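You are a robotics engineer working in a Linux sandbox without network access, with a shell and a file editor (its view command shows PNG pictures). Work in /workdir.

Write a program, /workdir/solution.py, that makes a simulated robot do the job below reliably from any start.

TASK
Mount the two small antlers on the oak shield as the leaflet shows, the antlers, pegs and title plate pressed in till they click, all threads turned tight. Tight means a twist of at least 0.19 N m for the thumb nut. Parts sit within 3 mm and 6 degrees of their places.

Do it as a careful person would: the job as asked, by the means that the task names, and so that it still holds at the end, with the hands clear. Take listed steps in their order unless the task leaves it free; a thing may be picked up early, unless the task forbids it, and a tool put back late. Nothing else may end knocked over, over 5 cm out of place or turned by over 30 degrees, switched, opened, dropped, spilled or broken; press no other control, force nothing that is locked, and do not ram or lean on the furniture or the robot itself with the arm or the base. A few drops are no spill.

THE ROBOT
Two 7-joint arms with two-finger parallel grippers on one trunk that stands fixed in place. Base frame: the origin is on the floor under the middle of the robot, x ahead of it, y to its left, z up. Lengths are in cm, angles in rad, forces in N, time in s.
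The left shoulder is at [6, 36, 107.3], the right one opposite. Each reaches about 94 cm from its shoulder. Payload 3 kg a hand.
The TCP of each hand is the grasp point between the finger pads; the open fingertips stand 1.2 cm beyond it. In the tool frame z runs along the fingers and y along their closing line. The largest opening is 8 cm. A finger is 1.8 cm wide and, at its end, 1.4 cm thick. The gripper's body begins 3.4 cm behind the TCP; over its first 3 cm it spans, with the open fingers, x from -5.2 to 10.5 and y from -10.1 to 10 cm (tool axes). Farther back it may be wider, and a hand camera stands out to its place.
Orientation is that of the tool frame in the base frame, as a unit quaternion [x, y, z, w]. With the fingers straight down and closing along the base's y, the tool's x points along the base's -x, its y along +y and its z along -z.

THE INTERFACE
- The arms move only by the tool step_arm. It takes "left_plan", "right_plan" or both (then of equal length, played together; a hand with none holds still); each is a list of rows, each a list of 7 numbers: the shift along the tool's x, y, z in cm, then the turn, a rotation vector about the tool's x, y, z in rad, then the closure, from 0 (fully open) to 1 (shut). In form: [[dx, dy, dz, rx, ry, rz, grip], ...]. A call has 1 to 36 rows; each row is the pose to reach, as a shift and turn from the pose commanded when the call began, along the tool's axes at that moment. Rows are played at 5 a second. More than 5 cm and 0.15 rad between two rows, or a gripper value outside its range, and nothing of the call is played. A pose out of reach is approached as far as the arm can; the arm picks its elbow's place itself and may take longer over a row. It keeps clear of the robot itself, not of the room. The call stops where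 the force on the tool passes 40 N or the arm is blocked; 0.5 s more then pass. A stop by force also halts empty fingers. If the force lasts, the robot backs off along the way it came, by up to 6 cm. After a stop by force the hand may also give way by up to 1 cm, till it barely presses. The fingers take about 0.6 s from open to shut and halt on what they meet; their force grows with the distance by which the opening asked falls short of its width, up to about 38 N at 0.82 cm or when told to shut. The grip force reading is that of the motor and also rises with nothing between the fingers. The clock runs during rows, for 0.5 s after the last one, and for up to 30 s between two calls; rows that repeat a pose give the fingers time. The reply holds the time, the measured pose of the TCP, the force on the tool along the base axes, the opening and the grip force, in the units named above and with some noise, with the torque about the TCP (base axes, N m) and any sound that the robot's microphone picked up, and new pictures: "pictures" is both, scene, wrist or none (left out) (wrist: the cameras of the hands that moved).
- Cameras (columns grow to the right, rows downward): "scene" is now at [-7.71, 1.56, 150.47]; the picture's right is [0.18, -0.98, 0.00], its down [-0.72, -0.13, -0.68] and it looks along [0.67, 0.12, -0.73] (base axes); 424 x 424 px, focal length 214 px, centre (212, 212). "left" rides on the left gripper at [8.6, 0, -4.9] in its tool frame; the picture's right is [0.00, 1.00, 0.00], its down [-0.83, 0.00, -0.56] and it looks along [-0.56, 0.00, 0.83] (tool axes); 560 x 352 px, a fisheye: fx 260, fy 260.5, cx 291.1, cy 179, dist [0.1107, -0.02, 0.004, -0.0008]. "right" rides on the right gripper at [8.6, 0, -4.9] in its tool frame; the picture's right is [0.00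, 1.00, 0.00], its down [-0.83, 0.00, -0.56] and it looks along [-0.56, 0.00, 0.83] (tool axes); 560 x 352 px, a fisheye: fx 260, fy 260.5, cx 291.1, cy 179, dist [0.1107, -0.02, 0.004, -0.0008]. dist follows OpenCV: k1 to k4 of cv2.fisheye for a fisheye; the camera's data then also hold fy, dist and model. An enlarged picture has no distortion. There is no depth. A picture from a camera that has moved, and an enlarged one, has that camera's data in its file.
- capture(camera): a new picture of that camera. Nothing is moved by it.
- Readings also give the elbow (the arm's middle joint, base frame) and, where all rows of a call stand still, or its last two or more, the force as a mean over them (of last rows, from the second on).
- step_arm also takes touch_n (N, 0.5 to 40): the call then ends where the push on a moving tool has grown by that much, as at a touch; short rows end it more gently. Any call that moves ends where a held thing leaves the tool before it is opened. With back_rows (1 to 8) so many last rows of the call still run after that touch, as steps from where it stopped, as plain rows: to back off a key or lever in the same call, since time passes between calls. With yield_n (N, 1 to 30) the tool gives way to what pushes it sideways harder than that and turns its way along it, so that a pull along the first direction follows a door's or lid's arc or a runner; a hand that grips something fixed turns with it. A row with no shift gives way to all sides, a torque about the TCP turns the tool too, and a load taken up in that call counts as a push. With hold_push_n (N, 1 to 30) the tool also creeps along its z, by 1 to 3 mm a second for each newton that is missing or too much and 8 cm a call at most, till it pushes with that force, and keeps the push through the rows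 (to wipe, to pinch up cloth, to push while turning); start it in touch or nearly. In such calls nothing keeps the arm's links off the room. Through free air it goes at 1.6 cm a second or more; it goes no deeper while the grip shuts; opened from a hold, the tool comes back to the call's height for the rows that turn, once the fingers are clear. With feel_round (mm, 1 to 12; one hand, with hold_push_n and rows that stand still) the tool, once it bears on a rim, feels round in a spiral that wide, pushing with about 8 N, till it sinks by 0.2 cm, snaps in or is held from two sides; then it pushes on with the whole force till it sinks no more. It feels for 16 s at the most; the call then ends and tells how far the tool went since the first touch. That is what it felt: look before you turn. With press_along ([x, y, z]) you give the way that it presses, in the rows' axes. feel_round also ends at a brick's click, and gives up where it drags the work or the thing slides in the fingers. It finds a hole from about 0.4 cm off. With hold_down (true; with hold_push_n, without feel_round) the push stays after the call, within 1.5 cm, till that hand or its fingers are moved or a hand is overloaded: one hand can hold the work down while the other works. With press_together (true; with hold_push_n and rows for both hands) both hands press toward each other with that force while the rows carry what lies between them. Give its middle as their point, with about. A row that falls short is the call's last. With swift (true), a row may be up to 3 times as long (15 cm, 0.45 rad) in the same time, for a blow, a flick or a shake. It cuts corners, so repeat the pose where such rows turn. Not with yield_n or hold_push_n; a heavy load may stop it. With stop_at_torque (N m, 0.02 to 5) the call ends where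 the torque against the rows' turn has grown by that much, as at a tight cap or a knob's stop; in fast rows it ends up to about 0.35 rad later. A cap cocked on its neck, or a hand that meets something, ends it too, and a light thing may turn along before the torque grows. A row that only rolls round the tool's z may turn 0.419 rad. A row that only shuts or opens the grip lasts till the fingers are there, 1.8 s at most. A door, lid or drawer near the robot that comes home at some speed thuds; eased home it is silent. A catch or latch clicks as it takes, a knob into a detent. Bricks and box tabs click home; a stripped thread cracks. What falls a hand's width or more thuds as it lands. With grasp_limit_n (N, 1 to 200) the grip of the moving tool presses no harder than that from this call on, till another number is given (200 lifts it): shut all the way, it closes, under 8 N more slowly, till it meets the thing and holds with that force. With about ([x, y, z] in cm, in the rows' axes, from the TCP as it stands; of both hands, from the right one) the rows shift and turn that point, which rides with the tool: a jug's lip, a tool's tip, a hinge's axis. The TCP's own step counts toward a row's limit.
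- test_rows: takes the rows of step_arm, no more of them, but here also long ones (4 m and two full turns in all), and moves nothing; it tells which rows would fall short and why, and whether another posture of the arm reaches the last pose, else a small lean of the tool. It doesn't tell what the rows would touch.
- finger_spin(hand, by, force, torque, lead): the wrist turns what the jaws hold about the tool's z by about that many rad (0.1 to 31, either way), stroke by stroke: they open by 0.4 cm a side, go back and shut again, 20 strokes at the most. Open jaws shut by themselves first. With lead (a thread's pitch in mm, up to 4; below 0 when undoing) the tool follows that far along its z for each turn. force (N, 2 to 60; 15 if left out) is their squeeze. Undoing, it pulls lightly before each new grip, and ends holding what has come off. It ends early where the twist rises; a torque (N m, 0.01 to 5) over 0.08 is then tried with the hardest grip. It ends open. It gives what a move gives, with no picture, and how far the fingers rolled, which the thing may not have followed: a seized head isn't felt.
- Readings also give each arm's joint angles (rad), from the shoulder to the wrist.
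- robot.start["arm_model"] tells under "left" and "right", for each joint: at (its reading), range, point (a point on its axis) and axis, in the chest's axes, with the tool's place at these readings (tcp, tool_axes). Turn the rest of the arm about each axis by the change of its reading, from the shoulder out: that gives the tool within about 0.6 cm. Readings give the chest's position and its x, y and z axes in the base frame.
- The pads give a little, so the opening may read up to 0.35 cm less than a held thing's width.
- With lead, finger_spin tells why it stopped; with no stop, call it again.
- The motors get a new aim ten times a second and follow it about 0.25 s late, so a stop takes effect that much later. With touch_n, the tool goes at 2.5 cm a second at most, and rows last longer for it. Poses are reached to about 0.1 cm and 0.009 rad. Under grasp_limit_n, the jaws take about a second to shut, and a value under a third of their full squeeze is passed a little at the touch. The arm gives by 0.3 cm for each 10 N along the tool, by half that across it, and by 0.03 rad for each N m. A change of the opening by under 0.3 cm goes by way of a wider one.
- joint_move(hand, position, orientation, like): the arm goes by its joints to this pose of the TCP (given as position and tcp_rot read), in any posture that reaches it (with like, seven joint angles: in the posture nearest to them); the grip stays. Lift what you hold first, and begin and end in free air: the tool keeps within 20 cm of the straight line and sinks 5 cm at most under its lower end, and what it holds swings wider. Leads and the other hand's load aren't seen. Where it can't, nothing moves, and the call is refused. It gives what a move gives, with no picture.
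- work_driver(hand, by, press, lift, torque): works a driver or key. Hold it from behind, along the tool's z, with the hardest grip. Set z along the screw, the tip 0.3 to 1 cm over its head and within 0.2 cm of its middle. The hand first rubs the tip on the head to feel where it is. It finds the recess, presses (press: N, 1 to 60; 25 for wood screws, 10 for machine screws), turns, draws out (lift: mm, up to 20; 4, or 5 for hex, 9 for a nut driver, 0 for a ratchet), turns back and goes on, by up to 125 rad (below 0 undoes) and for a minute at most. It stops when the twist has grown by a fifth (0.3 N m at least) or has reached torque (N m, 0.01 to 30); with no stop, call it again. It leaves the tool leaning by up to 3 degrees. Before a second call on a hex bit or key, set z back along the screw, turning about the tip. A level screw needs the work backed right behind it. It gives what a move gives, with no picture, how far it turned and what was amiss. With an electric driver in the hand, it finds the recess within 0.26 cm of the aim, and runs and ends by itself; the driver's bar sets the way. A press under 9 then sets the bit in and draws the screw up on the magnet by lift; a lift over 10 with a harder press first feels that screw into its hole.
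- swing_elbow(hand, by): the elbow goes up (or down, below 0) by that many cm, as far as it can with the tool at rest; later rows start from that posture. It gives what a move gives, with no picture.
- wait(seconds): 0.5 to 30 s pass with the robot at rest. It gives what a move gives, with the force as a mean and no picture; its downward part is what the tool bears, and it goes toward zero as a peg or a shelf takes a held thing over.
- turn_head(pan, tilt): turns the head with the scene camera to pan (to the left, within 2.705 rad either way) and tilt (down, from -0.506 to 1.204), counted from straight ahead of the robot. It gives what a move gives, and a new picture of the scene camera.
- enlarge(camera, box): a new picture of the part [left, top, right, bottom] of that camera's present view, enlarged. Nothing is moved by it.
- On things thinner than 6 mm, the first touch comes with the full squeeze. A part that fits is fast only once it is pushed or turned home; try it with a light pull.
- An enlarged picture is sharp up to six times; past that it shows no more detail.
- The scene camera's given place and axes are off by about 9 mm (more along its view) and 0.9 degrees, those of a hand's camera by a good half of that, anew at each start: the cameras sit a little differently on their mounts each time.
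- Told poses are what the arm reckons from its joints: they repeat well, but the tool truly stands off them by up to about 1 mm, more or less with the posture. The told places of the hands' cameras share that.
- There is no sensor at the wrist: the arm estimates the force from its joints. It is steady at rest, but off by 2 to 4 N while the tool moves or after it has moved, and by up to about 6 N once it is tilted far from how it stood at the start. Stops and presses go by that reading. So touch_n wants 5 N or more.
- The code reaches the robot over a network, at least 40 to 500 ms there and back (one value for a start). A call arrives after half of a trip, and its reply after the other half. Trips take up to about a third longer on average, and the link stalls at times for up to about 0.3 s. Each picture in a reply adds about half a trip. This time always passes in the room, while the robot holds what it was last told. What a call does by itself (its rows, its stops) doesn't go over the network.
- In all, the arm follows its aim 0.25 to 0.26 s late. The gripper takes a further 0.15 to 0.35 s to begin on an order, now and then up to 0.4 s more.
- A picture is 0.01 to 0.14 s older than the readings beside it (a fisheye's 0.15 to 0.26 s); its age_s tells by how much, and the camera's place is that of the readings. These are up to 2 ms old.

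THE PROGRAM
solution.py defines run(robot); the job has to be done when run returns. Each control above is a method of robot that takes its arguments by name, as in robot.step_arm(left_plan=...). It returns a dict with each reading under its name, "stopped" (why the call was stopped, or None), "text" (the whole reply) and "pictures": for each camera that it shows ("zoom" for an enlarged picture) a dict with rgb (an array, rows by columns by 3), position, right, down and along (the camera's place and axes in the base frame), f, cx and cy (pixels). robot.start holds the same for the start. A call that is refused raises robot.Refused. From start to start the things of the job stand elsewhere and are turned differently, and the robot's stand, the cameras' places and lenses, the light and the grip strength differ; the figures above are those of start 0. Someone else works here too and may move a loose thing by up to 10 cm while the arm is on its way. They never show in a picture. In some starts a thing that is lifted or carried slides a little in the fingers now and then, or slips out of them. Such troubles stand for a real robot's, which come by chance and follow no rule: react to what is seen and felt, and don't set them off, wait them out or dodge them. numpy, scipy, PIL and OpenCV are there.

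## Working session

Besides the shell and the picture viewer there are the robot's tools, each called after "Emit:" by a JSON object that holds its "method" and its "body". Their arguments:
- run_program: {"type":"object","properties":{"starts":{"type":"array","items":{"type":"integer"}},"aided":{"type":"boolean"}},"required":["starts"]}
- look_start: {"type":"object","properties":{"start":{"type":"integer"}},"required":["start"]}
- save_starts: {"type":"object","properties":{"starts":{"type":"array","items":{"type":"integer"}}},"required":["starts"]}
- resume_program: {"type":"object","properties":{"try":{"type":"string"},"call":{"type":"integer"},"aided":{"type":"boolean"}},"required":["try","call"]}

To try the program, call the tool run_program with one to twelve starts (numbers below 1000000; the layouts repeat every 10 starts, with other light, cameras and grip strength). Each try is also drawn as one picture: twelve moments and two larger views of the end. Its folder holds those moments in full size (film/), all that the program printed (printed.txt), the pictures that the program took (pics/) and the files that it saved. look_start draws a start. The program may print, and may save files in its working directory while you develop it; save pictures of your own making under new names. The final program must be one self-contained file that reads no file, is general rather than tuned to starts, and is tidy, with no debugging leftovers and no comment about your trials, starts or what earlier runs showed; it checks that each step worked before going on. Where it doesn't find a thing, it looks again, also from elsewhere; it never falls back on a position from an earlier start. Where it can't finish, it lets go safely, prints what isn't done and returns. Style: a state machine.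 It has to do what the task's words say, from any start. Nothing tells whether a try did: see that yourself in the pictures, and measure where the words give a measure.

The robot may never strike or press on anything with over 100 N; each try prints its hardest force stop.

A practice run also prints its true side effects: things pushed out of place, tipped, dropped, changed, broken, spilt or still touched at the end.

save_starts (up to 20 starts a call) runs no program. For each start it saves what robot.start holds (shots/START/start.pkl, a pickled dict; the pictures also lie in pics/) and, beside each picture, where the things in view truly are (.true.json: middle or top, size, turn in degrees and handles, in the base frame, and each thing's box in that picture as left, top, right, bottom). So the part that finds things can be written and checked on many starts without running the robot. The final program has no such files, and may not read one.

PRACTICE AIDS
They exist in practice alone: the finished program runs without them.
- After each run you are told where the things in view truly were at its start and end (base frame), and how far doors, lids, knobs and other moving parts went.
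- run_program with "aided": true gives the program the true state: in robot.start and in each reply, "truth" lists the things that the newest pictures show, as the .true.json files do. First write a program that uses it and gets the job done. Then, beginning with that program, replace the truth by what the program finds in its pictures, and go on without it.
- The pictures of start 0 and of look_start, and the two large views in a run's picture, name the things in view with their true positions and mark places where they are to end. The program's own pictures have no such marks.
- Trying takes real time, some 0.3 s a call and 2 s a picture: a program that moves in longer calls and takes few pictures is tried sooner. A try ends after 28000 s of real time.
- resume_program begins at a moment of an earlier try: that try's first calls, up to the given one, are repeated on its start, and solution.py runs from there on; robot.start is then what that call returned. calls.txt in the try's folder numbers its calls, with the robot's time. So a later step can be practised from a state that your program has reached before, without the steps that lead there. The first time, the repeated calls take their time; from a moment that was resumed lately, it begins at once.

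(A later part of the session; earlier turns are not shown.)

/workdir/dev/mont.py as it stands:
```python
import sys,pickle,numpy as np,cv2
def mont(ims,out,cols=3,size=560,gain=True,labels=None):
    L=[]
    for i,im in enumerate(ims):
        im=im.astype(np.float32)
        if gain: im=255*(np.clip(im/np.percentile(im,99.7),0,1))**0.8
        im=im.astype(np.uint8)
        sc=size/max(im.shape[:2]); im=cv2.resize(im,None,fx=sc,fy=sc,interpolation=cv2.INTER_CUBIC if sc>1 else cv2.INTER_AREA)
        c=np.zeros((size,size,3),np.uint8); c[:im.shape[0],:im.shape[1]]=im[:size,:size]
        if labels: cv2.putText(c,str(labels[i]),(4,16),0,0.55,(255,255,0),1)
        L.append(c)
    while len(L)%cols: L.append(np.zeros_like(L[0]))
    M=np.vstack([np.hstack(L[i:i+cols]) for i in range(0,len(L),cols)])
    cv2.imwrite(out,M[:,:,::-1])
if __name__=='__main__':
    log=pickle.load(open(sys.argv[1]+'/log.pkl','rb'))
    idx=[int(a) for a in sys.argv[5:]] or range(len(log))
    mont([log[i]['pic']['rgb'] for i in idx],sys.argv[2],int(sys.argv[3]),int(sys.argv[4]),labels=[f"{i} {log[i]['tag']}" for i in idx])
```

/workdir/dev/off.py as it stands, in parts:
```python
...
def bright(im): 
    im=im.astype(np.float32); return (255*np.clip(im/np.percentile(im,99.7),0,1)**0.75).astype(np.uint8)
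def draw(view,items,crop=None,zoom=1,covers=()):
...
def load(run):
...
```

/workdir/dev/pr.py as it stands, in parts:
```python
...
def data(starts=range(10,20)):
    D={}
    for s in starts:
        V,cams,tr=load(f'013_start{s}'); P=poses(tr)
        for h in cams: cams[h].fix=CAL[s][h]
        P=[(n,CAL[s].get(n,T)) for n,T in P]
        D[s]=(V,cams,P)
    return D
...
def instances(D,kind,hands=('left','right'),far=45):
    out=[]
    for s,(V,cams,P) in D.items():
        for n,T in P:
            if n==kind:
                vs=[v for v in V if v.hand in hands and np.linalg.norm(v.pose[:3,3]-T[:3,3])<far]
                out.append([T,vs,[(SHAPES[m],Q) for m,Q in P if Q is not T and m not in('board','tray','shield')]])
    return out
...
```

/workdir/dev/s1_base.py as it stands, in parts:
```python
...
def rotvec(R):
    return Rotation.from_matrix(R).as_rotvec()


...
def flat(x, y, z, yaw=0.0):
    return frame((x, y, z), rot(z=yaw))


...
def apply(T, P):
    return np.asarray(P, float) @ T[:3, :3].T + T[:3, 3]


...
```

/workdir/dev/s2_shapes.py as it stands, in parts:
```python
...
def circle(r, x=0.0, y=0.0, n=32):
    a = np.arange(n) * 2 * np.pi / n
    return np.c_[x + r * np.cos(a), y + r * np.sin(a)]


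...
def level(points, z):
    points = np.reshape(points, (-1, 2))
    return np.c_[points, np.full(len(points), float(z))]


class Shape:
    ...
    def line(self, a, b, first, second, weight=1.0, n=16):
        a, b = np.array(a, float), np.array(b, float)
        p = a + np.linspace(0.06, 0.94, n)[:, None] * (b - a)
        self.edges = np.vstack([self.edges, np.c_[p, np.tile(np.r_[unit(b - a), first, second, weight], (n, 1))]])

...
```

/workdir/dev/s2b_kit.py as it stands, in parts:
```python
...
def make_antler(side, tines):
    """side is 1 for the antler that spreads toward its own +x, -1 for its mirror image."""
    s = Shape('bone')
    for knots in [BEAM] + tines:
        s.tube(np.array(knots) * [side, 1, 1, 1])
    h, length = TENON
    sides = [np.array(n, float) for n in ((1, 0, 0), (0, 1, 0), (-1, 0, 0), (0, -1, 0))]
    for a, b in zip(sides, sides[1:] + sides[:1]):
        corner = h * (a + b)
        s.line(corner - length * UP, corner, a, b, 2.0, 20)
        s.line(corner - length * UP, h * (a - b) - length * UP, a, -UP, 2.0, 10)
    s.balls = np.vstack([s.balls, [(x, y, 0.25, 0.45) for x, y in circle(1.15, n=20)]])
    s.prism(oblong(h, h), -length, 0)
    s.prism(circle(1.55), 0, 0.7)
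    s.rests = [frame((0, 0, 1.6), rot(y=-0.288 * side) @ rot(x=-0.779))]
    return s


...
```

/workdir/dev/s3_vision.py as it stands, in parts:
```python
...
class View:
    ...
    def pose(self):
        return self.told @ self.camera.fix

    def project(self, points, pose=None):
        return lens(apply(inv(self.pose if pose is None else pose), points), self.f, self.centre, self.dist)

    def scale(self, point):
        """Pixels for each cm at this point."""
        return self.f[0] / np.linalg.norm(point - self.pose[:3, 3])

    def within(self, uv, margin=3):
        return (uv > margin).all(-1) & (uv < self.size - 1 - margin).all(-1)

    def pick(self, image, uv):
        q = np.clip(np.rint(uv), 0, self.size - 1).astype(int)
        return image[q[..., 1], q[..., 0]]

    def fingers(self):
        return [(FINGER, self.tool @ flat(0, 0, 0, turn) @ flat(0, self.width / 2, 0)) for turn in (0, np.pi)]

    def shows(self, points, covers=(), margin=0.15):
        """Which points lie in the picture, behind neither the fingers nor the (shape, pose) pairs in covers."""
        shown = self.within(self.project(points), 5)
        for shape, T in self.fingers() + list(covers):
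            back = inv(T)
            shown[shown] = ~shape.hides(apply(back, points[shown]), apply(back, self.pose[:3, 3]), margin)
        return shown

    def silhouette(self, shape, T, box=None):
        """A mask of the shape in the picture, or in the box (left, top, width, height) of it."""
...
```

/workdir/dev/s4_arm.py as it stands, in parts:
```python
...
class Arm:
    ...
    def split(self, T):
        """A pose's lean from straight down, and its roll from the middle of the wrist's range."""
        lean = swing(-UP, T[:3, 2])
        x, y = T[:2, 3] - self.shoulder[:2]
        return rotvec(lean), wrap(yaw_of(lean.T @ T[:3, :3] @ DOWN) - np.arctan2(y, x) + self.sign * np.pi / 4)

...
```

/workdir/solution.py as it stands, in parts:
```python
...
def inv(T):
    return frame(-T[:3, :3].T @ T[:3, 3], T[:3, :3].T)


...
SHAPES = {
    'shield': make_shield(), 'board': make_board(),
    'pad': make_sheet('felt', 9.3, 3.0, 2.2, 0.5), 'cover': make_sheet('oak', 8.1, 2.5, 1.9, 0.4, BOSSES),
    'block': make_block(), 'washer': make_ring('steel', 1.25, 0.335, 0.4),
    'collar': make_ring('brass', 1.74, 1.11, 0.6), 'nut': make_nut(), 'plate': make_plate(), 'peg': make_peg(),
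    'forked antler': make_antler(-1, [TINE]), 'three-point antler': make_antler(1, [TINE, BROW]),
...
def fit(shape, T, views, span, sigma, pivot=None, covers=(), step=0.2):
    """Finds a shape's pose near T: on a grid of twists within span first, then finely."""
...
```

View /workdir/pics/a.png

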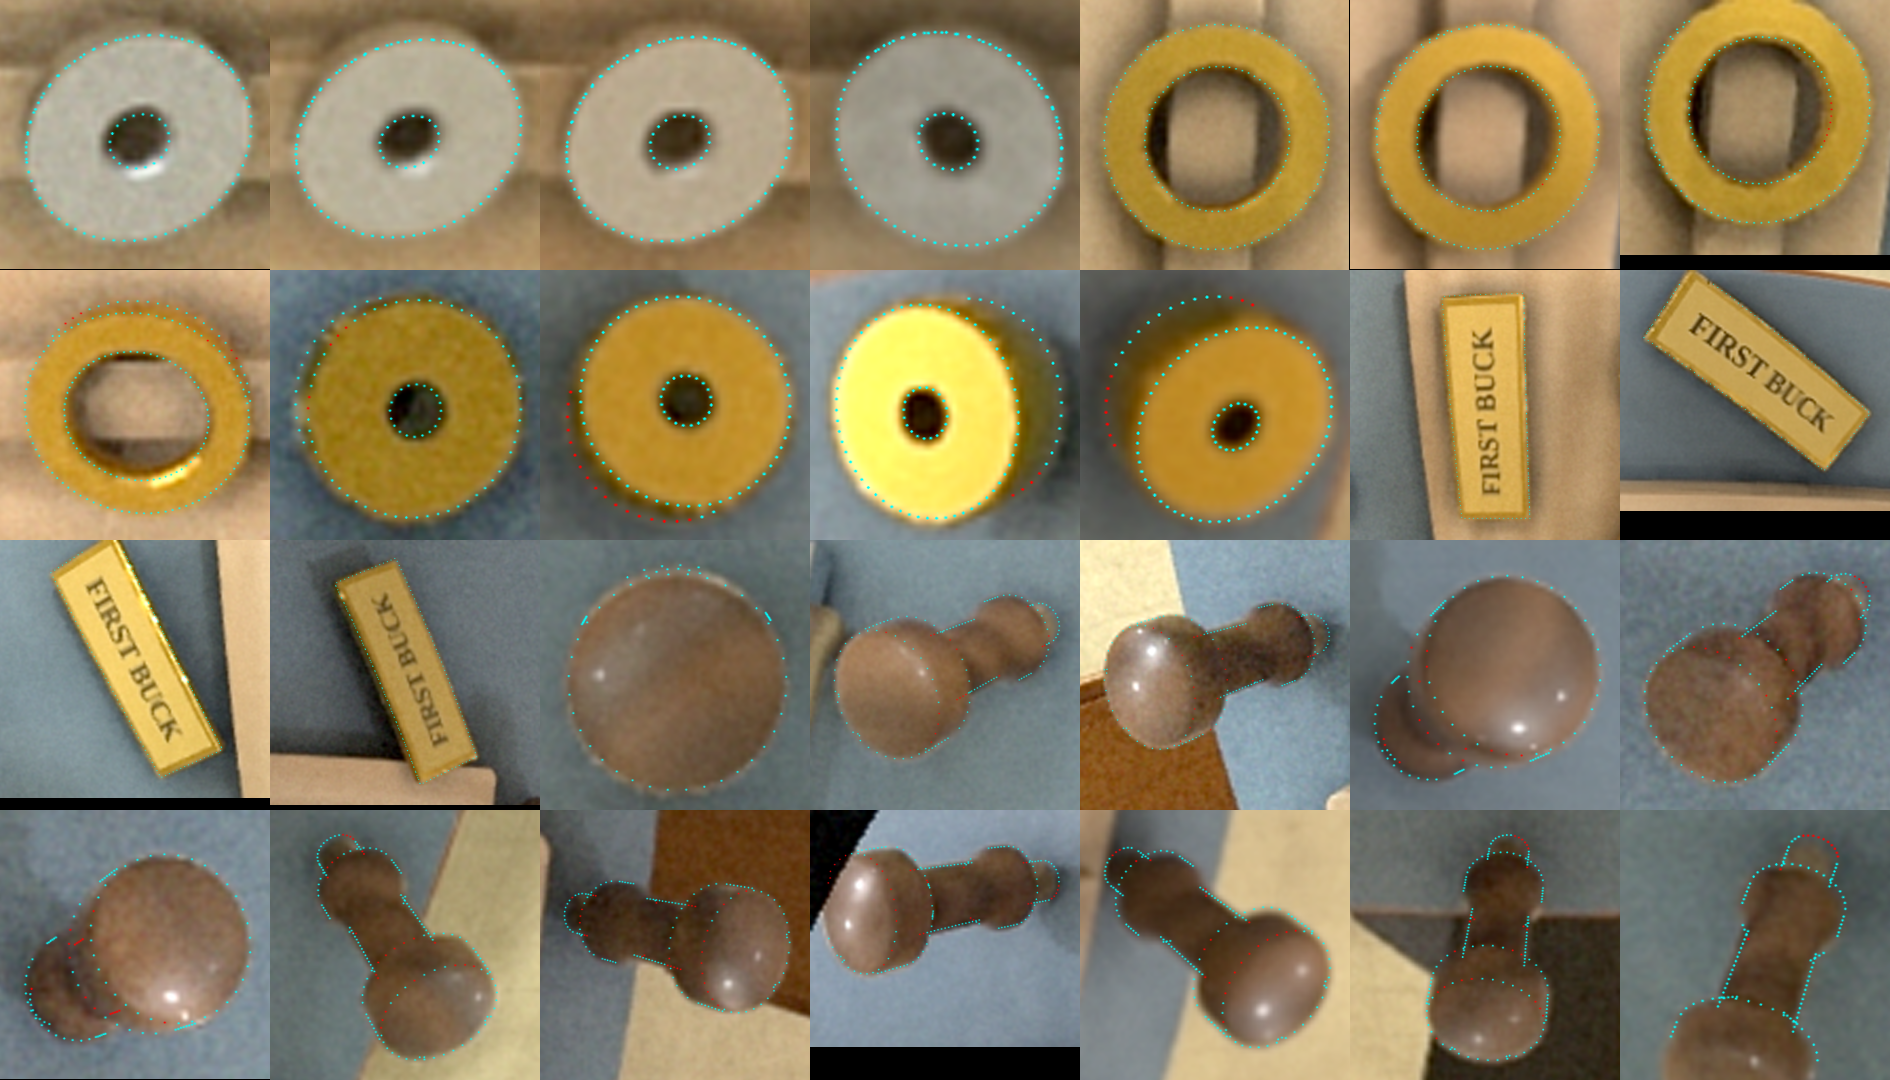

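```bash
cd /workdir/dev
cat > p5.py <<'EOF'
from pr import *
D=data(range(10,20))
ims=[]
for k in('forked antler','three-point antler'):
    I=instances(D,k,far=45)
    for i in I:
        T0=i[0]; i.append(fit(SHAPES[k],i[0],i[1],[.6,.6,0,0,0,.05],[1,1,.3,.05,.05,.1],covers=i[2])); i[0]=i[3].pose
        d=inv(T0)@i[0]; print(k,len(i[3].sights),round(i[3].match,2),(i[0][:3,3]-T0[:3,3]).round(2),np.degrees(rotvec(i[0][:3,:3]@T0[:3,:3].T)).round(1),apply(i[0],SHAPES[k].body)[:,2].min().round(2))
    for i in I[:2]:
        for s in sorted(i[3].sights,key=lambda s:-s.share*s.view.scale(i[0][:3,3]))[:3]: ims.append(draw(s.view,[(SHAPES[k],i[0])],True,5,i[2]))
mont(ims,'/workdir/pics/a.png',4,480,gain=False)
EOF
time python3 p5.py; cat m4.py | head -30; python3 -c "
import pickle
log=pickle.load(open('/workdir/runs/007_start7/log.pkl','rb'))
print([(i,e['tag'],e['cam']) for i,e in enumerate(log)]); print(log[0].keys(), pickle.load(open('cal7.pkl','rb')))"
```

```text
forked antler 2 0.91 [-0.04  0.09  0.15] [0.4 0.4 0. ] 74.03
forked antler 4 0.95 [-0.07  0.02  0.04] [-0.5  0.3 -0.3] 73.91
forked antler 2 0.91 [-0.09 -0.03  0.19] [ 0.7 -0.2 -0.4] 74.08
forked antler 4 0.89 [-0.19  0.1   0.15] [0.9 0.1 0.2] 74.04
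forked antler 3 0.94 [-0.01 -0.03  0.14] [ 0.3  0.6 -0. ] 74.02
forked antler 3 0.99 [-0.13 -0.06  0.03] [-0.1  0.4 -0.1] 73.91
forked antler 2 0.97 [-0.07 -0.05  0.09] [0.1 0.5 0. ] 73.97
forked antler 4 0.95 [-0.08  0.03  0.1 ] [0.4 0.5 0. ] 73.98
forked antler 4 0.97 [-0.1  -0.13  0.  ] [-0.2  0.4 -0.3] 73.88
forked antler 4 0.94 [-0.06 -0.01 -0.02] [-0.3 -0.  -0.1] 73.85
three-point antler 5 0.94 [-0.05 -0.1   0.05] [-0.1  0.5  0.1] 73.93
three-point antler 6 0.87 [0.01 0.13 0.06] [0.1 0.3 0.6] 73.93
three-point antler 6 0.92 [-0.01 -0.09  0.11] [-0.1  0.9  0.3] 74.0
three-point antler 5 0.88 [ 0.03 -0.04  0.07] [0.5 0.7 0.5] 73.95
three-point antler 5 0.89 [-0.1   0.15  0.1 ] [0.2 0.6 0.3] 73.98
three-point antler 5 0.91 [-0.02 -0.01  0.01] [0.1 0.2 0.5] 73.89
three-point antler 4 0.94 [-0.11 -0.06  0.11] [-0.1  0.6  0.1] 73.99
three-point antler 4 0.88 [ 0.05  0.01 -0.  ] [0.2 0.  0.5] 73.87
three-point antler 5 0.89 [-0.08  0.03  0.05] [0.4 0.6 0.4] 73.93
three-point antler 7 0.91 [-0.06 -0.04  0.06] [-0.1  0.1  0.4] 73.94
import sys; sys.path.insert(0,'dev')
from cal7 import *
from mont import mont
from scipy.interpolate import CubicSpline
from scipy import ndimage
def cam(i): return (told(log[i]['pic'])@CAL[log[i]['hand']])
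def ray(i,u):
    z=log[i]['pic']; T=cam(i); return T[:3,3],unit(T[:3,:3]@[(u[0]-z['cx']+.5)/z['f'],(u[1]-z['cy']+.5)/z['f'],1])
def tri(vs,us):
    A=0;b=0
    for i,u in zip(vs,us):
        c,d=ray(i,u); M=np.eye(3)-np.outer(d,d); A=A+M; b=b+M@c
    return np.linalg.solve(A,b)
# rest orientation of the three-point antler
def mk(p): return (rot(z=p[0])@rot(y=p[1])@rot(x=p[2]))
r=least_squares(lambda p:[yaw_of(mk(p))+np.radians(8),mk(p)[2,2]-np.cos(np.radians(47)),mk(p)[2,0]-0.284],[-.1,-.3,-.8]); R3=mk(r.x); print(r.x,R3)
MX=np.diag([-1.,1,1]); MY=np.diag([1.,-1,1])
RF=MY@R3@MX
T={'three':frame([82.9,-23.28,74.66]+R3@[0,0.47,1.85],R3),'forked':frame([86.875,51.31,74.65]+RF@[0,0.47,1.85],RF)}
F=[[(262,305),(268,345),(312,340)],[(73,237),(121,315),(255,378)],[(179,196),(170,262),(234,320)]]
G=[[(315,305),(290,335),(265,335)],[(508,307),(453,308),(326,375)],[(443,240),(402,250),(349,313)],[(215,210),(195,250),(282,225)],[(317,181),(289,207),(350,232)]]
f=apply(inv(T['forked']),[tri([15,16,18],u) for u in F])@MX; g=apply(inv(T['three']),[tri([46,47,49],u) for u in G]); print(f,g)
def sdf(i):
    a=cv2.GaussianBlur(log[i]['pic']['rgb'].astype(np.float32),(0,0),1); a=cv2.resize(a,None,fx=2,fy=2,interpolation=cv2.INTER_LINEAR)
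    m=(a[...,0]-a[...,2])>-2
    return (ndimage.distance_transform_edt(m)-ndimage.distance_transform_edt(~m))/2
V={'forked':[15,16,17,18,19,20,21,22,23,24],'three':[46,47,48,49,50,51,52,53,54,55]}
SD={i:sdf(i) for v in V.values() for i in v}
beam=np.array([[0,0,.8,1.05],[.5,.5,2.3,1.0],g[3].tolist()+[.9],((g[3]+g[0])/2).tolist()+[.8],g[0].tolist()+[.72],(g[0]*.6+g[1]*.4+[1,0,0]).tolist()+[.6],(g[0]*.3+g[1]*.7+[.8,0,0]).tolist()+[.45],g[1].tolist()+[.16]])
def tine(a,b): return np.array([(a*.75+b*.25).tolist()+[.5],(a*.38+b*.62).tolist()+[.38],b.tolist()+[.16]])
real	0m4.214s
user	0m3.736s
sys	0m0.724s
Traceback (most recent call last):
  File "<string>", line 4, in <module>
    print([(i,e['tag'],e['cam']) for i,e in enumerate(log)]); print(log[0].keys(), pickle.load(open('cal7.pkl','rb')))
                       ~^^^^^^^
KeyError: 'cam'
```

View /workdir/pics/a.png

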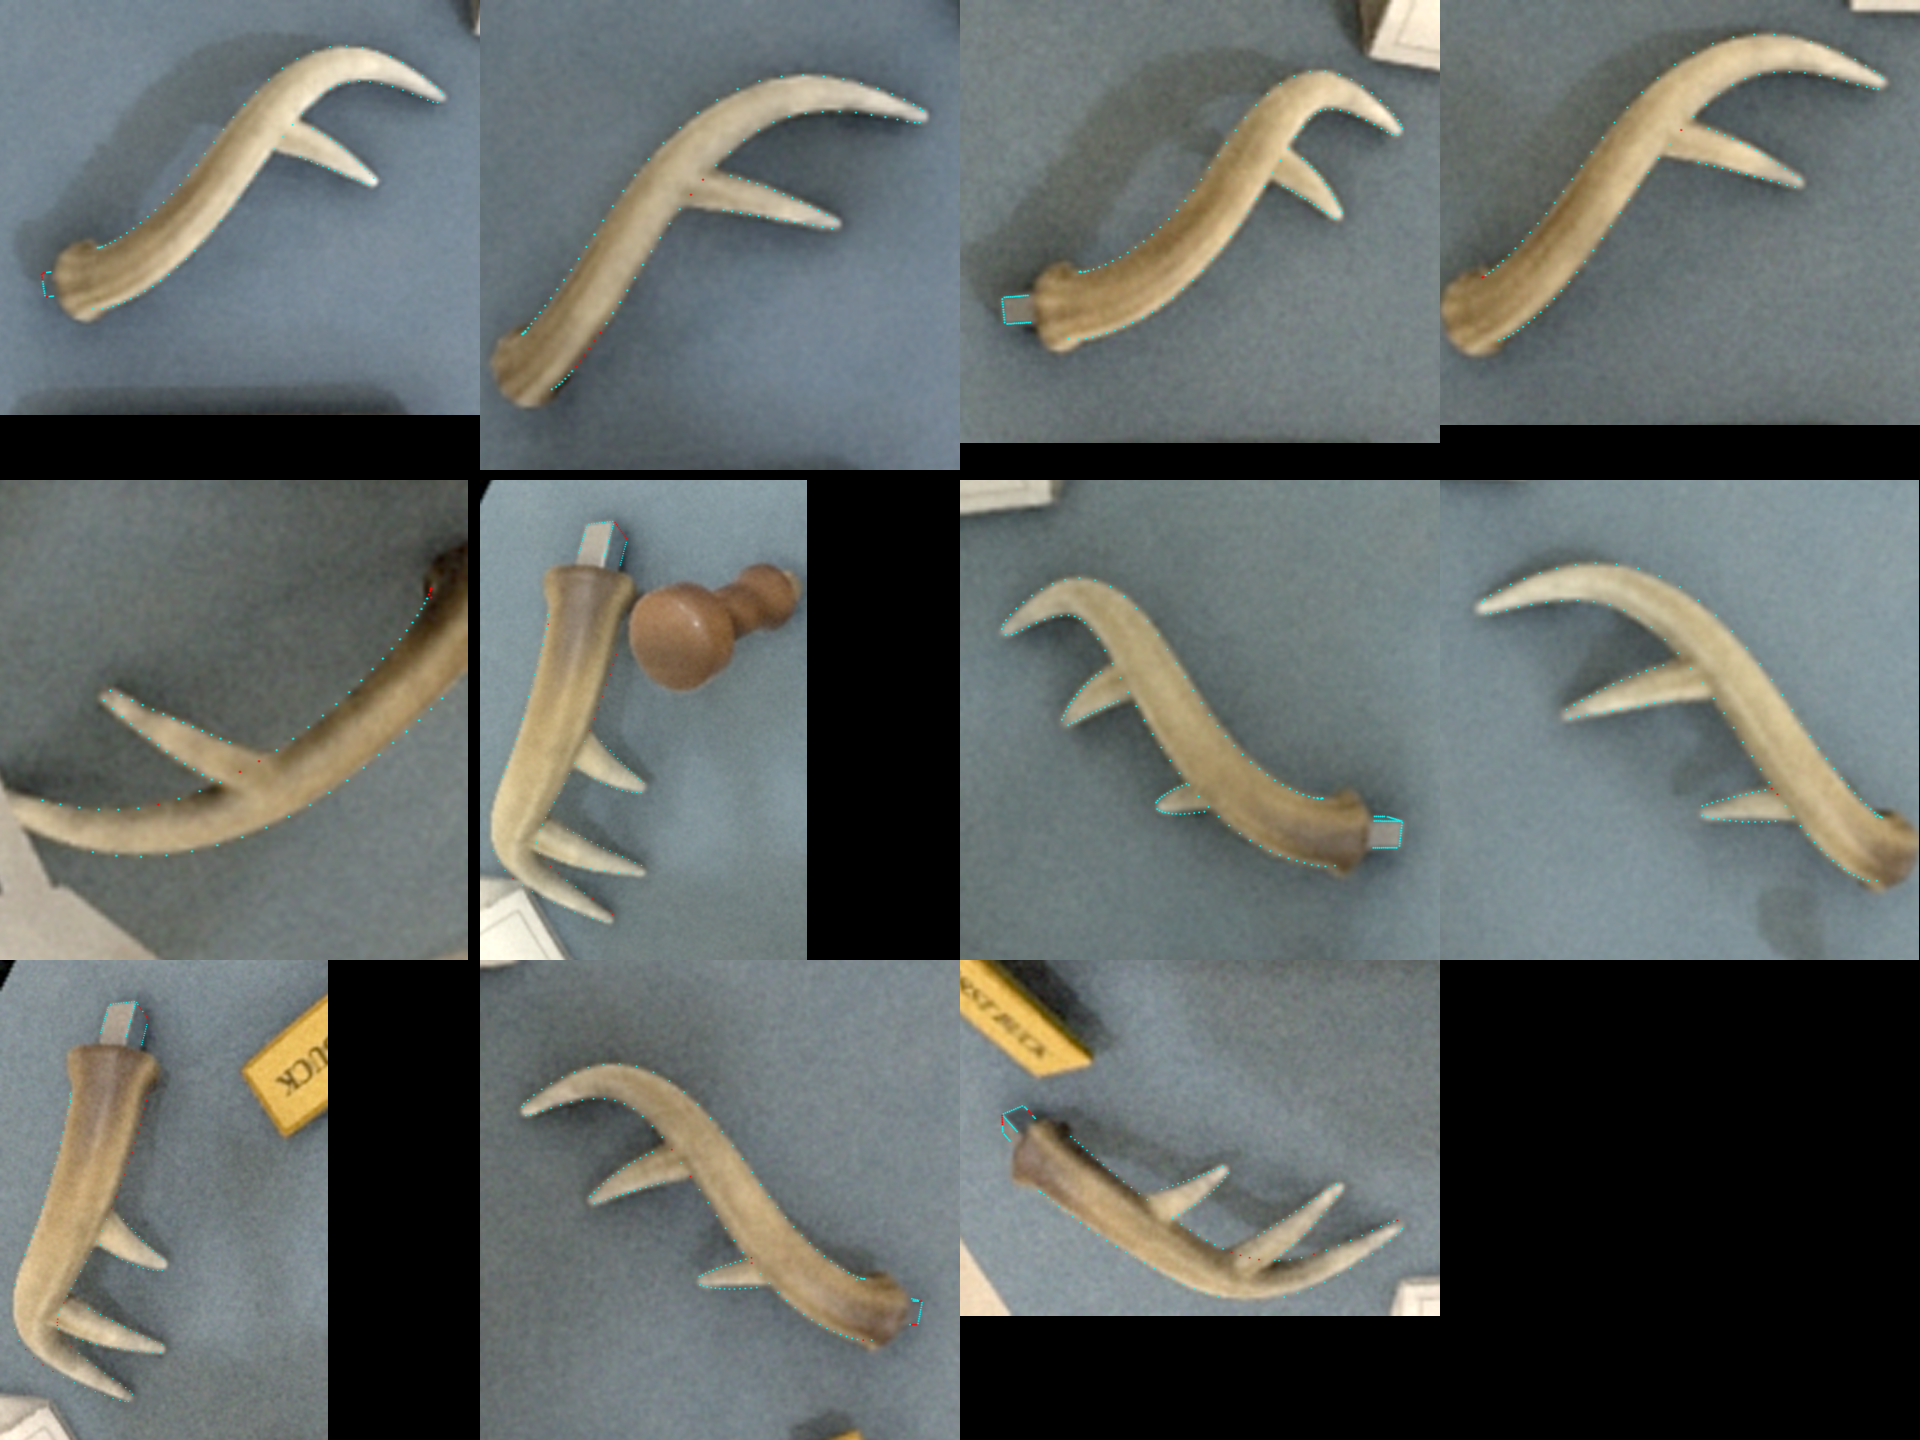

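```bash
cd /workdir/dev
sed -i 's/frame((0, 0, 1.6), rot(y=-0.288/frame((0, 0, 1.67), rot(y=-0.288/' s2b_kit.py
cat > c1.py <<'EOF'
from pr import *
D=data(range(10,20))
out={}
rng=np.random.default_rng(0)
for s,(V,cams,P) in D.items():
    P=[(n,T@flat(0,-.15,0) if n=='tray' else T) for n,T in P]
    for v in V:
        rgb=cv2.GaussianBlur(v.rgb.astype(np.float32),(0,0),1.0)
        M=[v.silhouette(SHAPES[n],T) for n,T in P]; F=sum(v.silhouette(a,b) for a,b in v.fingers())>0
        F=cv2.dilate(F.astype(np.uint8),np.ones((25,25)))>0; F[300:]=True
        any_=cv2.dilate((sum(M)>0).astype(np.uint8),np.ones((7,7)))>0
        g=level(np.c_[rng.uniform(54,94,4000),rng.uniform(-18,70,4000)],74); uv=v.project(g); uv=uv[v.within(uv,10)]
        uv=uv[~v.pick(any_|F,uv)]; t=v.pick(rgb,uv); tab=np.median(t,0)
        if v.tag=='survey' and v is [w for w in V if w.hand==v.hand and w.tag=='survey'][0]: print(s,v.hand,tab.round(),round(v.noise,1))
        out.setdefault('table',[]).append(np.log((t[:300]+4)/(tab+4)))
        for i,(n,T) in enumerate(P):
            m=cv2.erode(M[i],np.ones((3,3)))>0
            for j,(n2,T2) in enumerate(P):
                if j!=i and not(n2 in('board','tray','shield') and n not in('board','tray','shield')): m&=~(cv2.dilate(M[j],np.ones((3,3)))>0)
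            c=rgb[m&~F]
            if len(c): out.setdefault(n.split()[-1],[]).append(np.log((c[rng.integers(0,len(c),min(len(c),150))]+4)/(tab+4)))
out={k:np.vstack(v) for k,v in out.items()}
pickle.dump(out,open('col.pkl','wb'))
im=np.full((4*420,4*480,3),255,np.uint8)
for i,(k,c) in enumerate(out.items()):
    f=np.c_[c[:,0]-c[:,2],c[:,1]-(c[:,0]+c[:,2])/2,c.mean(1)]
    print(k.ljust(7),*[np.percentile(f[:,j],[3,20,50,80,97]).round(2) for j in range(3)])
EOF
time python3 c1.py; python3 -c "import matplotlib; print(matplotlib.__version__)"
```

```text
10 left [49. 57. 64.] 0.7
10 right [46. 54. 56.] 0.9
11 left [44. 50. 50.] 0.8
11 right [48. 53. 54.] 1.3
12 left [46. 56. 59.] 0.5
12 right [48. 57. 59.] 0.9
13 left [56. 65. 68.] 0.6
13 right [40. 43. 43.] 0.6
14 left [71. 78. 78.] 1.0
14 right [61. 67. 66.] 1.1
15 left [61. 68. 69.] 0.6
15 right [45. 51. 52.] 1.1
16 left [57. 65. 68.] 0.9
16 right [44. 51. 54.] 1.4
17 left [60. 67. 68.] 0.9
17 right [51. 55. 56.] 0.7
18 left [43. 52. 58.] 0.6
18 right [37. 45. 49.] 1.1
19 left [54. 64. 71.] 0.6
19 right [61. 69. 75.] 0.8
table   [-0.06 -0.02  0.    0.03  0.09] [-0.02 -0.01 -0.    0.01  0.02] [-0.41 -0.13 -0.    0.1   0.23]
shield  [0.74 1.06 1.19 1.26 1.4 ] [-0.01  0.05  0.09  0.11  0.15] [-0.87 -0.08  0.08  0.19  0.31]
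pad     [0.12 0.15 0.18 0.24 0.64] [0.17 0.29 0.32 0.34 0.37] [-1.06 -0.5  -0.37 -0.31 -0.23]
block   [0.34 0.72 0.85 0.95 1.1 ] [-0.08 -0.05 -0.03 -0.01  0.01] [-1.42 -0.89 -0.57 -0.38 -0.19]
cover   [0.94 1.09 1.15 1.2  1.31] [0.01 0.04 0.05 0.07 0.09] [-1.02 -0.17  0.02  0.11  0.18]
washer  [0.21 0.3  0.37 0.44 0.69] [-0.04 -0.02 -0.01 -0.    0.02] [-0.15  0.27  0.41  0.64  1.08]
collar  [1.16 1.37 1.59 1.78 2.05] [0.17 0.27 0.35 0.43 0.52] [-0.63 -0.32 -0.09  0.14  0.76]
nut     [0.62 1.19 1.52 1.77 1.98] [0.1  0.24 0.35 0.45 0.54] [-1.12 -0.72 -0.26  0.04  0.64]
antler  [0.17 0.39 0.54 0.65 0.8 ] [-0.03  0.01  0.03  0.05  0.08] [-1.3  -0.1   0.21  0.42  0.59]
plate   [0.85 1.06 1.15 1.26 1.54] [0.13 0.18 0.22 0.26 0.36] [-0.81 -0.02  0.23  0.41  0.52]
peg     [0.3  0.58 0.81 0.98 1.19] [-0.08 -0.05 -0.03 -0.    0.05] [-1.16 -0.89 -0.51 -0.16  0.2 ]
board   [0.57 0.67 0.73 0.79 0.91] [-0.    0.01  0.02  0.03  0.06] [-0.84 -0.1   0.27  0.44  0.6 ]
tray    [0.27 0.66 0.73 0.8  0.95] [-0.01  0.01  0.02  0.03  0.07] [-0.92 -0.29  0.01  0.19  0.32]
real	0m3.679s
user	0m3.574s
sys	0m0.268s
Traceback (most recent call last):
  File "<string>", line 1, in <module>
    import matplotlib; print(matplotlib.__version__)
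    ^^^^^^^^^^^^^^^^^
ModuleNotFoundError: No module named 'matplotlib'
```

```bash
cd /workdir/dev
python3 - <<'EOF'
import json,glob
for s in range(10):
    names={}
    for c in ['scene','left','right']:
        for t in json.load(open(f'/workdir/shots/{s}/pics/000_{c}.true.json'))['things']: names[t['name']]=t
    print(s,[ (n,t['centre'],t['size']) for n,t in names.items() if n not in ('oak shield','backing pad','walnut block','leather cover','thick washer','brass collar','thumb nut','title plate','hanging peg','forked antler','three-point antler')])
EOF
cat > c2.py <<'EOF'
from pr import *
D=data(range(10,20))
ims=[]
X,Y=np.meshgrid(np.arange(112,46,-.2),np.arange(85,-35,-.2),indexing='ij'); G=np.stack([X,Y,0*X+74],-1)
for s,(V,cams,P) in D.items():
    best=np.full(X.shape,-1.); im=np.zeros((*X.shape,3),np.uint8)
    for v in V:
        if v.tag!='survey': continue
        uv=v.project(G); ok=v.shows(G.reshape(-1,3),(),.8).reshape(X.shape)&(uv[...,1]<290); sc=ok/np.linalg.norm(G-v.pose[:3,3],axis=-1)
        m=ok&(sc>best); im[m]=v.pick(bright(v.rgb),uv)[m]; best[m]=sc[m]
    for x in (50,60,70,80,90,100): cv2.line(im,(0,int((112-x)*5)),(8,int((112-x)*5)),(255,0,0),1)
    cv2.line(im,(0,60),(600,60),(255,0,0),1)
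    ims.append(im)
    if s<13: print(s,[np.median(v.rgb[320:345,20:70].reshape(-1,3),0).round().tolist() for v in V if v.hand=='left'])
cv2.imwrite('/workdir/pics/a.png',np.vstack([np.hstack(ims[i:i+3]) for i in (0,3,6)])[...,::-1])
EOF
time python3 c2.py
```

```text
0 []
1 []
2 []
3 []
4 []
5 []
6 []
7 []
8 []
9 []
10 [[124.0, 115.0, 101.0], [51.0, 48.0, 42.0], [40.0, 22.0, 15.0], [68.0, 62.0, 56.0], [73.0, 70.0, 65.0], [68.0, 65.0, 63.0], [107.0, 99.0, 87.0], [78.0, 73.0, 65.0]]
11 [[126.0, 111.0, 90.0], [55.0, 51.0, 42.0], [36.0, 23.0, 13.0], [72.0, 58.0, 50.0], [50.0, 55.0, 54.0], [82.0, 74.0, 62.0], [114.0, 100.0, 81.0], [66.0, 50.0, 33.0]]
12 [[117.0, 113.0, 95.0], [51.0, 50.0, 42.0], [42.0, 27.0, 17.0], [75.0, 70.0, 56.0], [73.0, 63.0, 46.0], [70.0, 70.0, 65.0], [124.0, 119.0, 100.0], [91.0, 78.0, 57.0]]
real	0m5.599s
user	0m9.004s
sys	0m0.499s
```

View /workdir/pics/a.png

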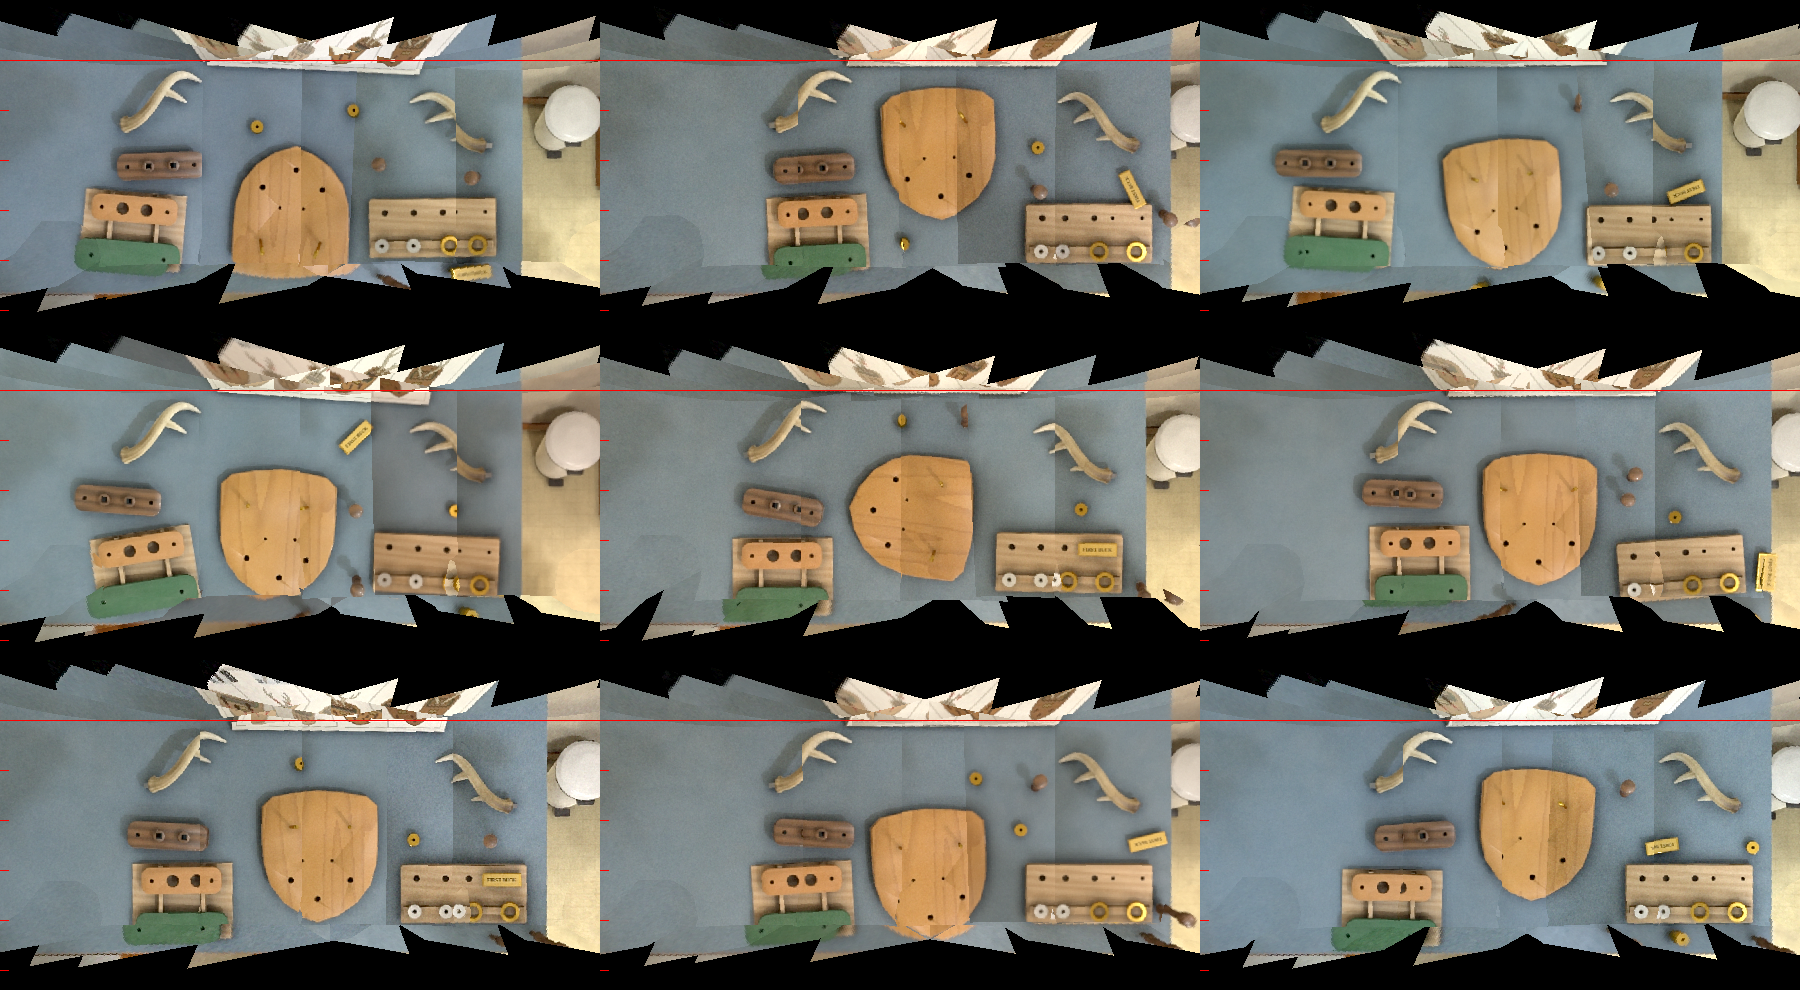

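View /workdir/start0/pics/000_scene.png

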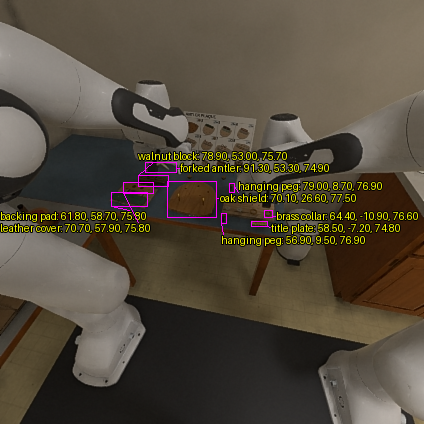

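```bash
cd /workdir/dev
cat > c3.py <<'EOF'
from pr import *
D=data([11,17,18])
for s,(V,cams,P) in D.items():
    best=[]
    for x0 in np.arange(98,102,.25):
        for a in np.arange(0,45,2.):
            h,y=np.meshgrid(np.arange(3,16,.3),np.arange(-3,33,.3),indexing='ij'); G=np.stack([x0+h*np.sin(np.radians(a)),y,74+h*np.cos(np.radians(a))],-1).reshape(-1,3)
            I=[]
            for v in V:
                uv=v.project(G); ok=v.within(uv,5)&((uv[:,1]<200)|(np.abs(uv[:,0]-291)<80))
                f=np.log(v.pick(v.feat,uv)[:,0]+5); I.append(np.where(ok,f-np.percentile(f[ok],80) if ok.sum()>50 else np.nan,np.nan))
            I=np.array(I); n=(~np.isnan(I)).sum(0); I=I[:,n>1]
            best.append((np.nanmean(np.abs(I-np.nanmean(I,0))),x0,a))
    print(s,np.array(sorted(best)[:3]).round(3).tolist())
EOF
time python3 c3.py
```

```text
11 [[0.072, 98.0, 32.0], [0.074, 98.0, 30.0], [0.077, 98.25, 28.0]]
17 [[0.083, 98.5, 28.0], [0.084, 98.0, 34.0], [0.086, 98.25, 30.0]]
18 [[0.077, 98.0, 34.0], [0.078, 98.25, 32.0], [0.079, 98.0, 36.0]]
real	0m10.813s
user	0m10.810s
sys	0m0.156s
```

```bash
cd /workdir/dev
cat > c4.py <<'EOF'
from pr import *
D=data([11])
V,cams,P=D[11]
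ims=[]
for i in (0,1,3,4,6,7,8,9):
    v=V[i]; im=cv2.resize(bright(v.rgb),None,fx=1.6,fy=1.6)
    for a,col in((10,(255,0,0)),(20,(0,255,0)),(30,(0,0,255))):
        for y in (-6.5,35.5):
            h=np.arange(0,30,1.); G=np.stack([99+h*np.sin(np.radians(a)),y+0*h,74+h*np.cos(np.radians(a))],-1)
            for u in v.project(G): cv2.circle(im,tuple(int(q*1.6) for q in u),1,col,-1)
    ims.append(im)
cv2.imwrite('/workdir/pics/a.png',np.vstack([np.hstack(ims[i:i+2]) for i in (0,2,4,6)])[...,::-1])
EOF
time python3 c4.py
```

```text
real	0m0.677s
user	0m0.754s
sys	0m0.096s
```

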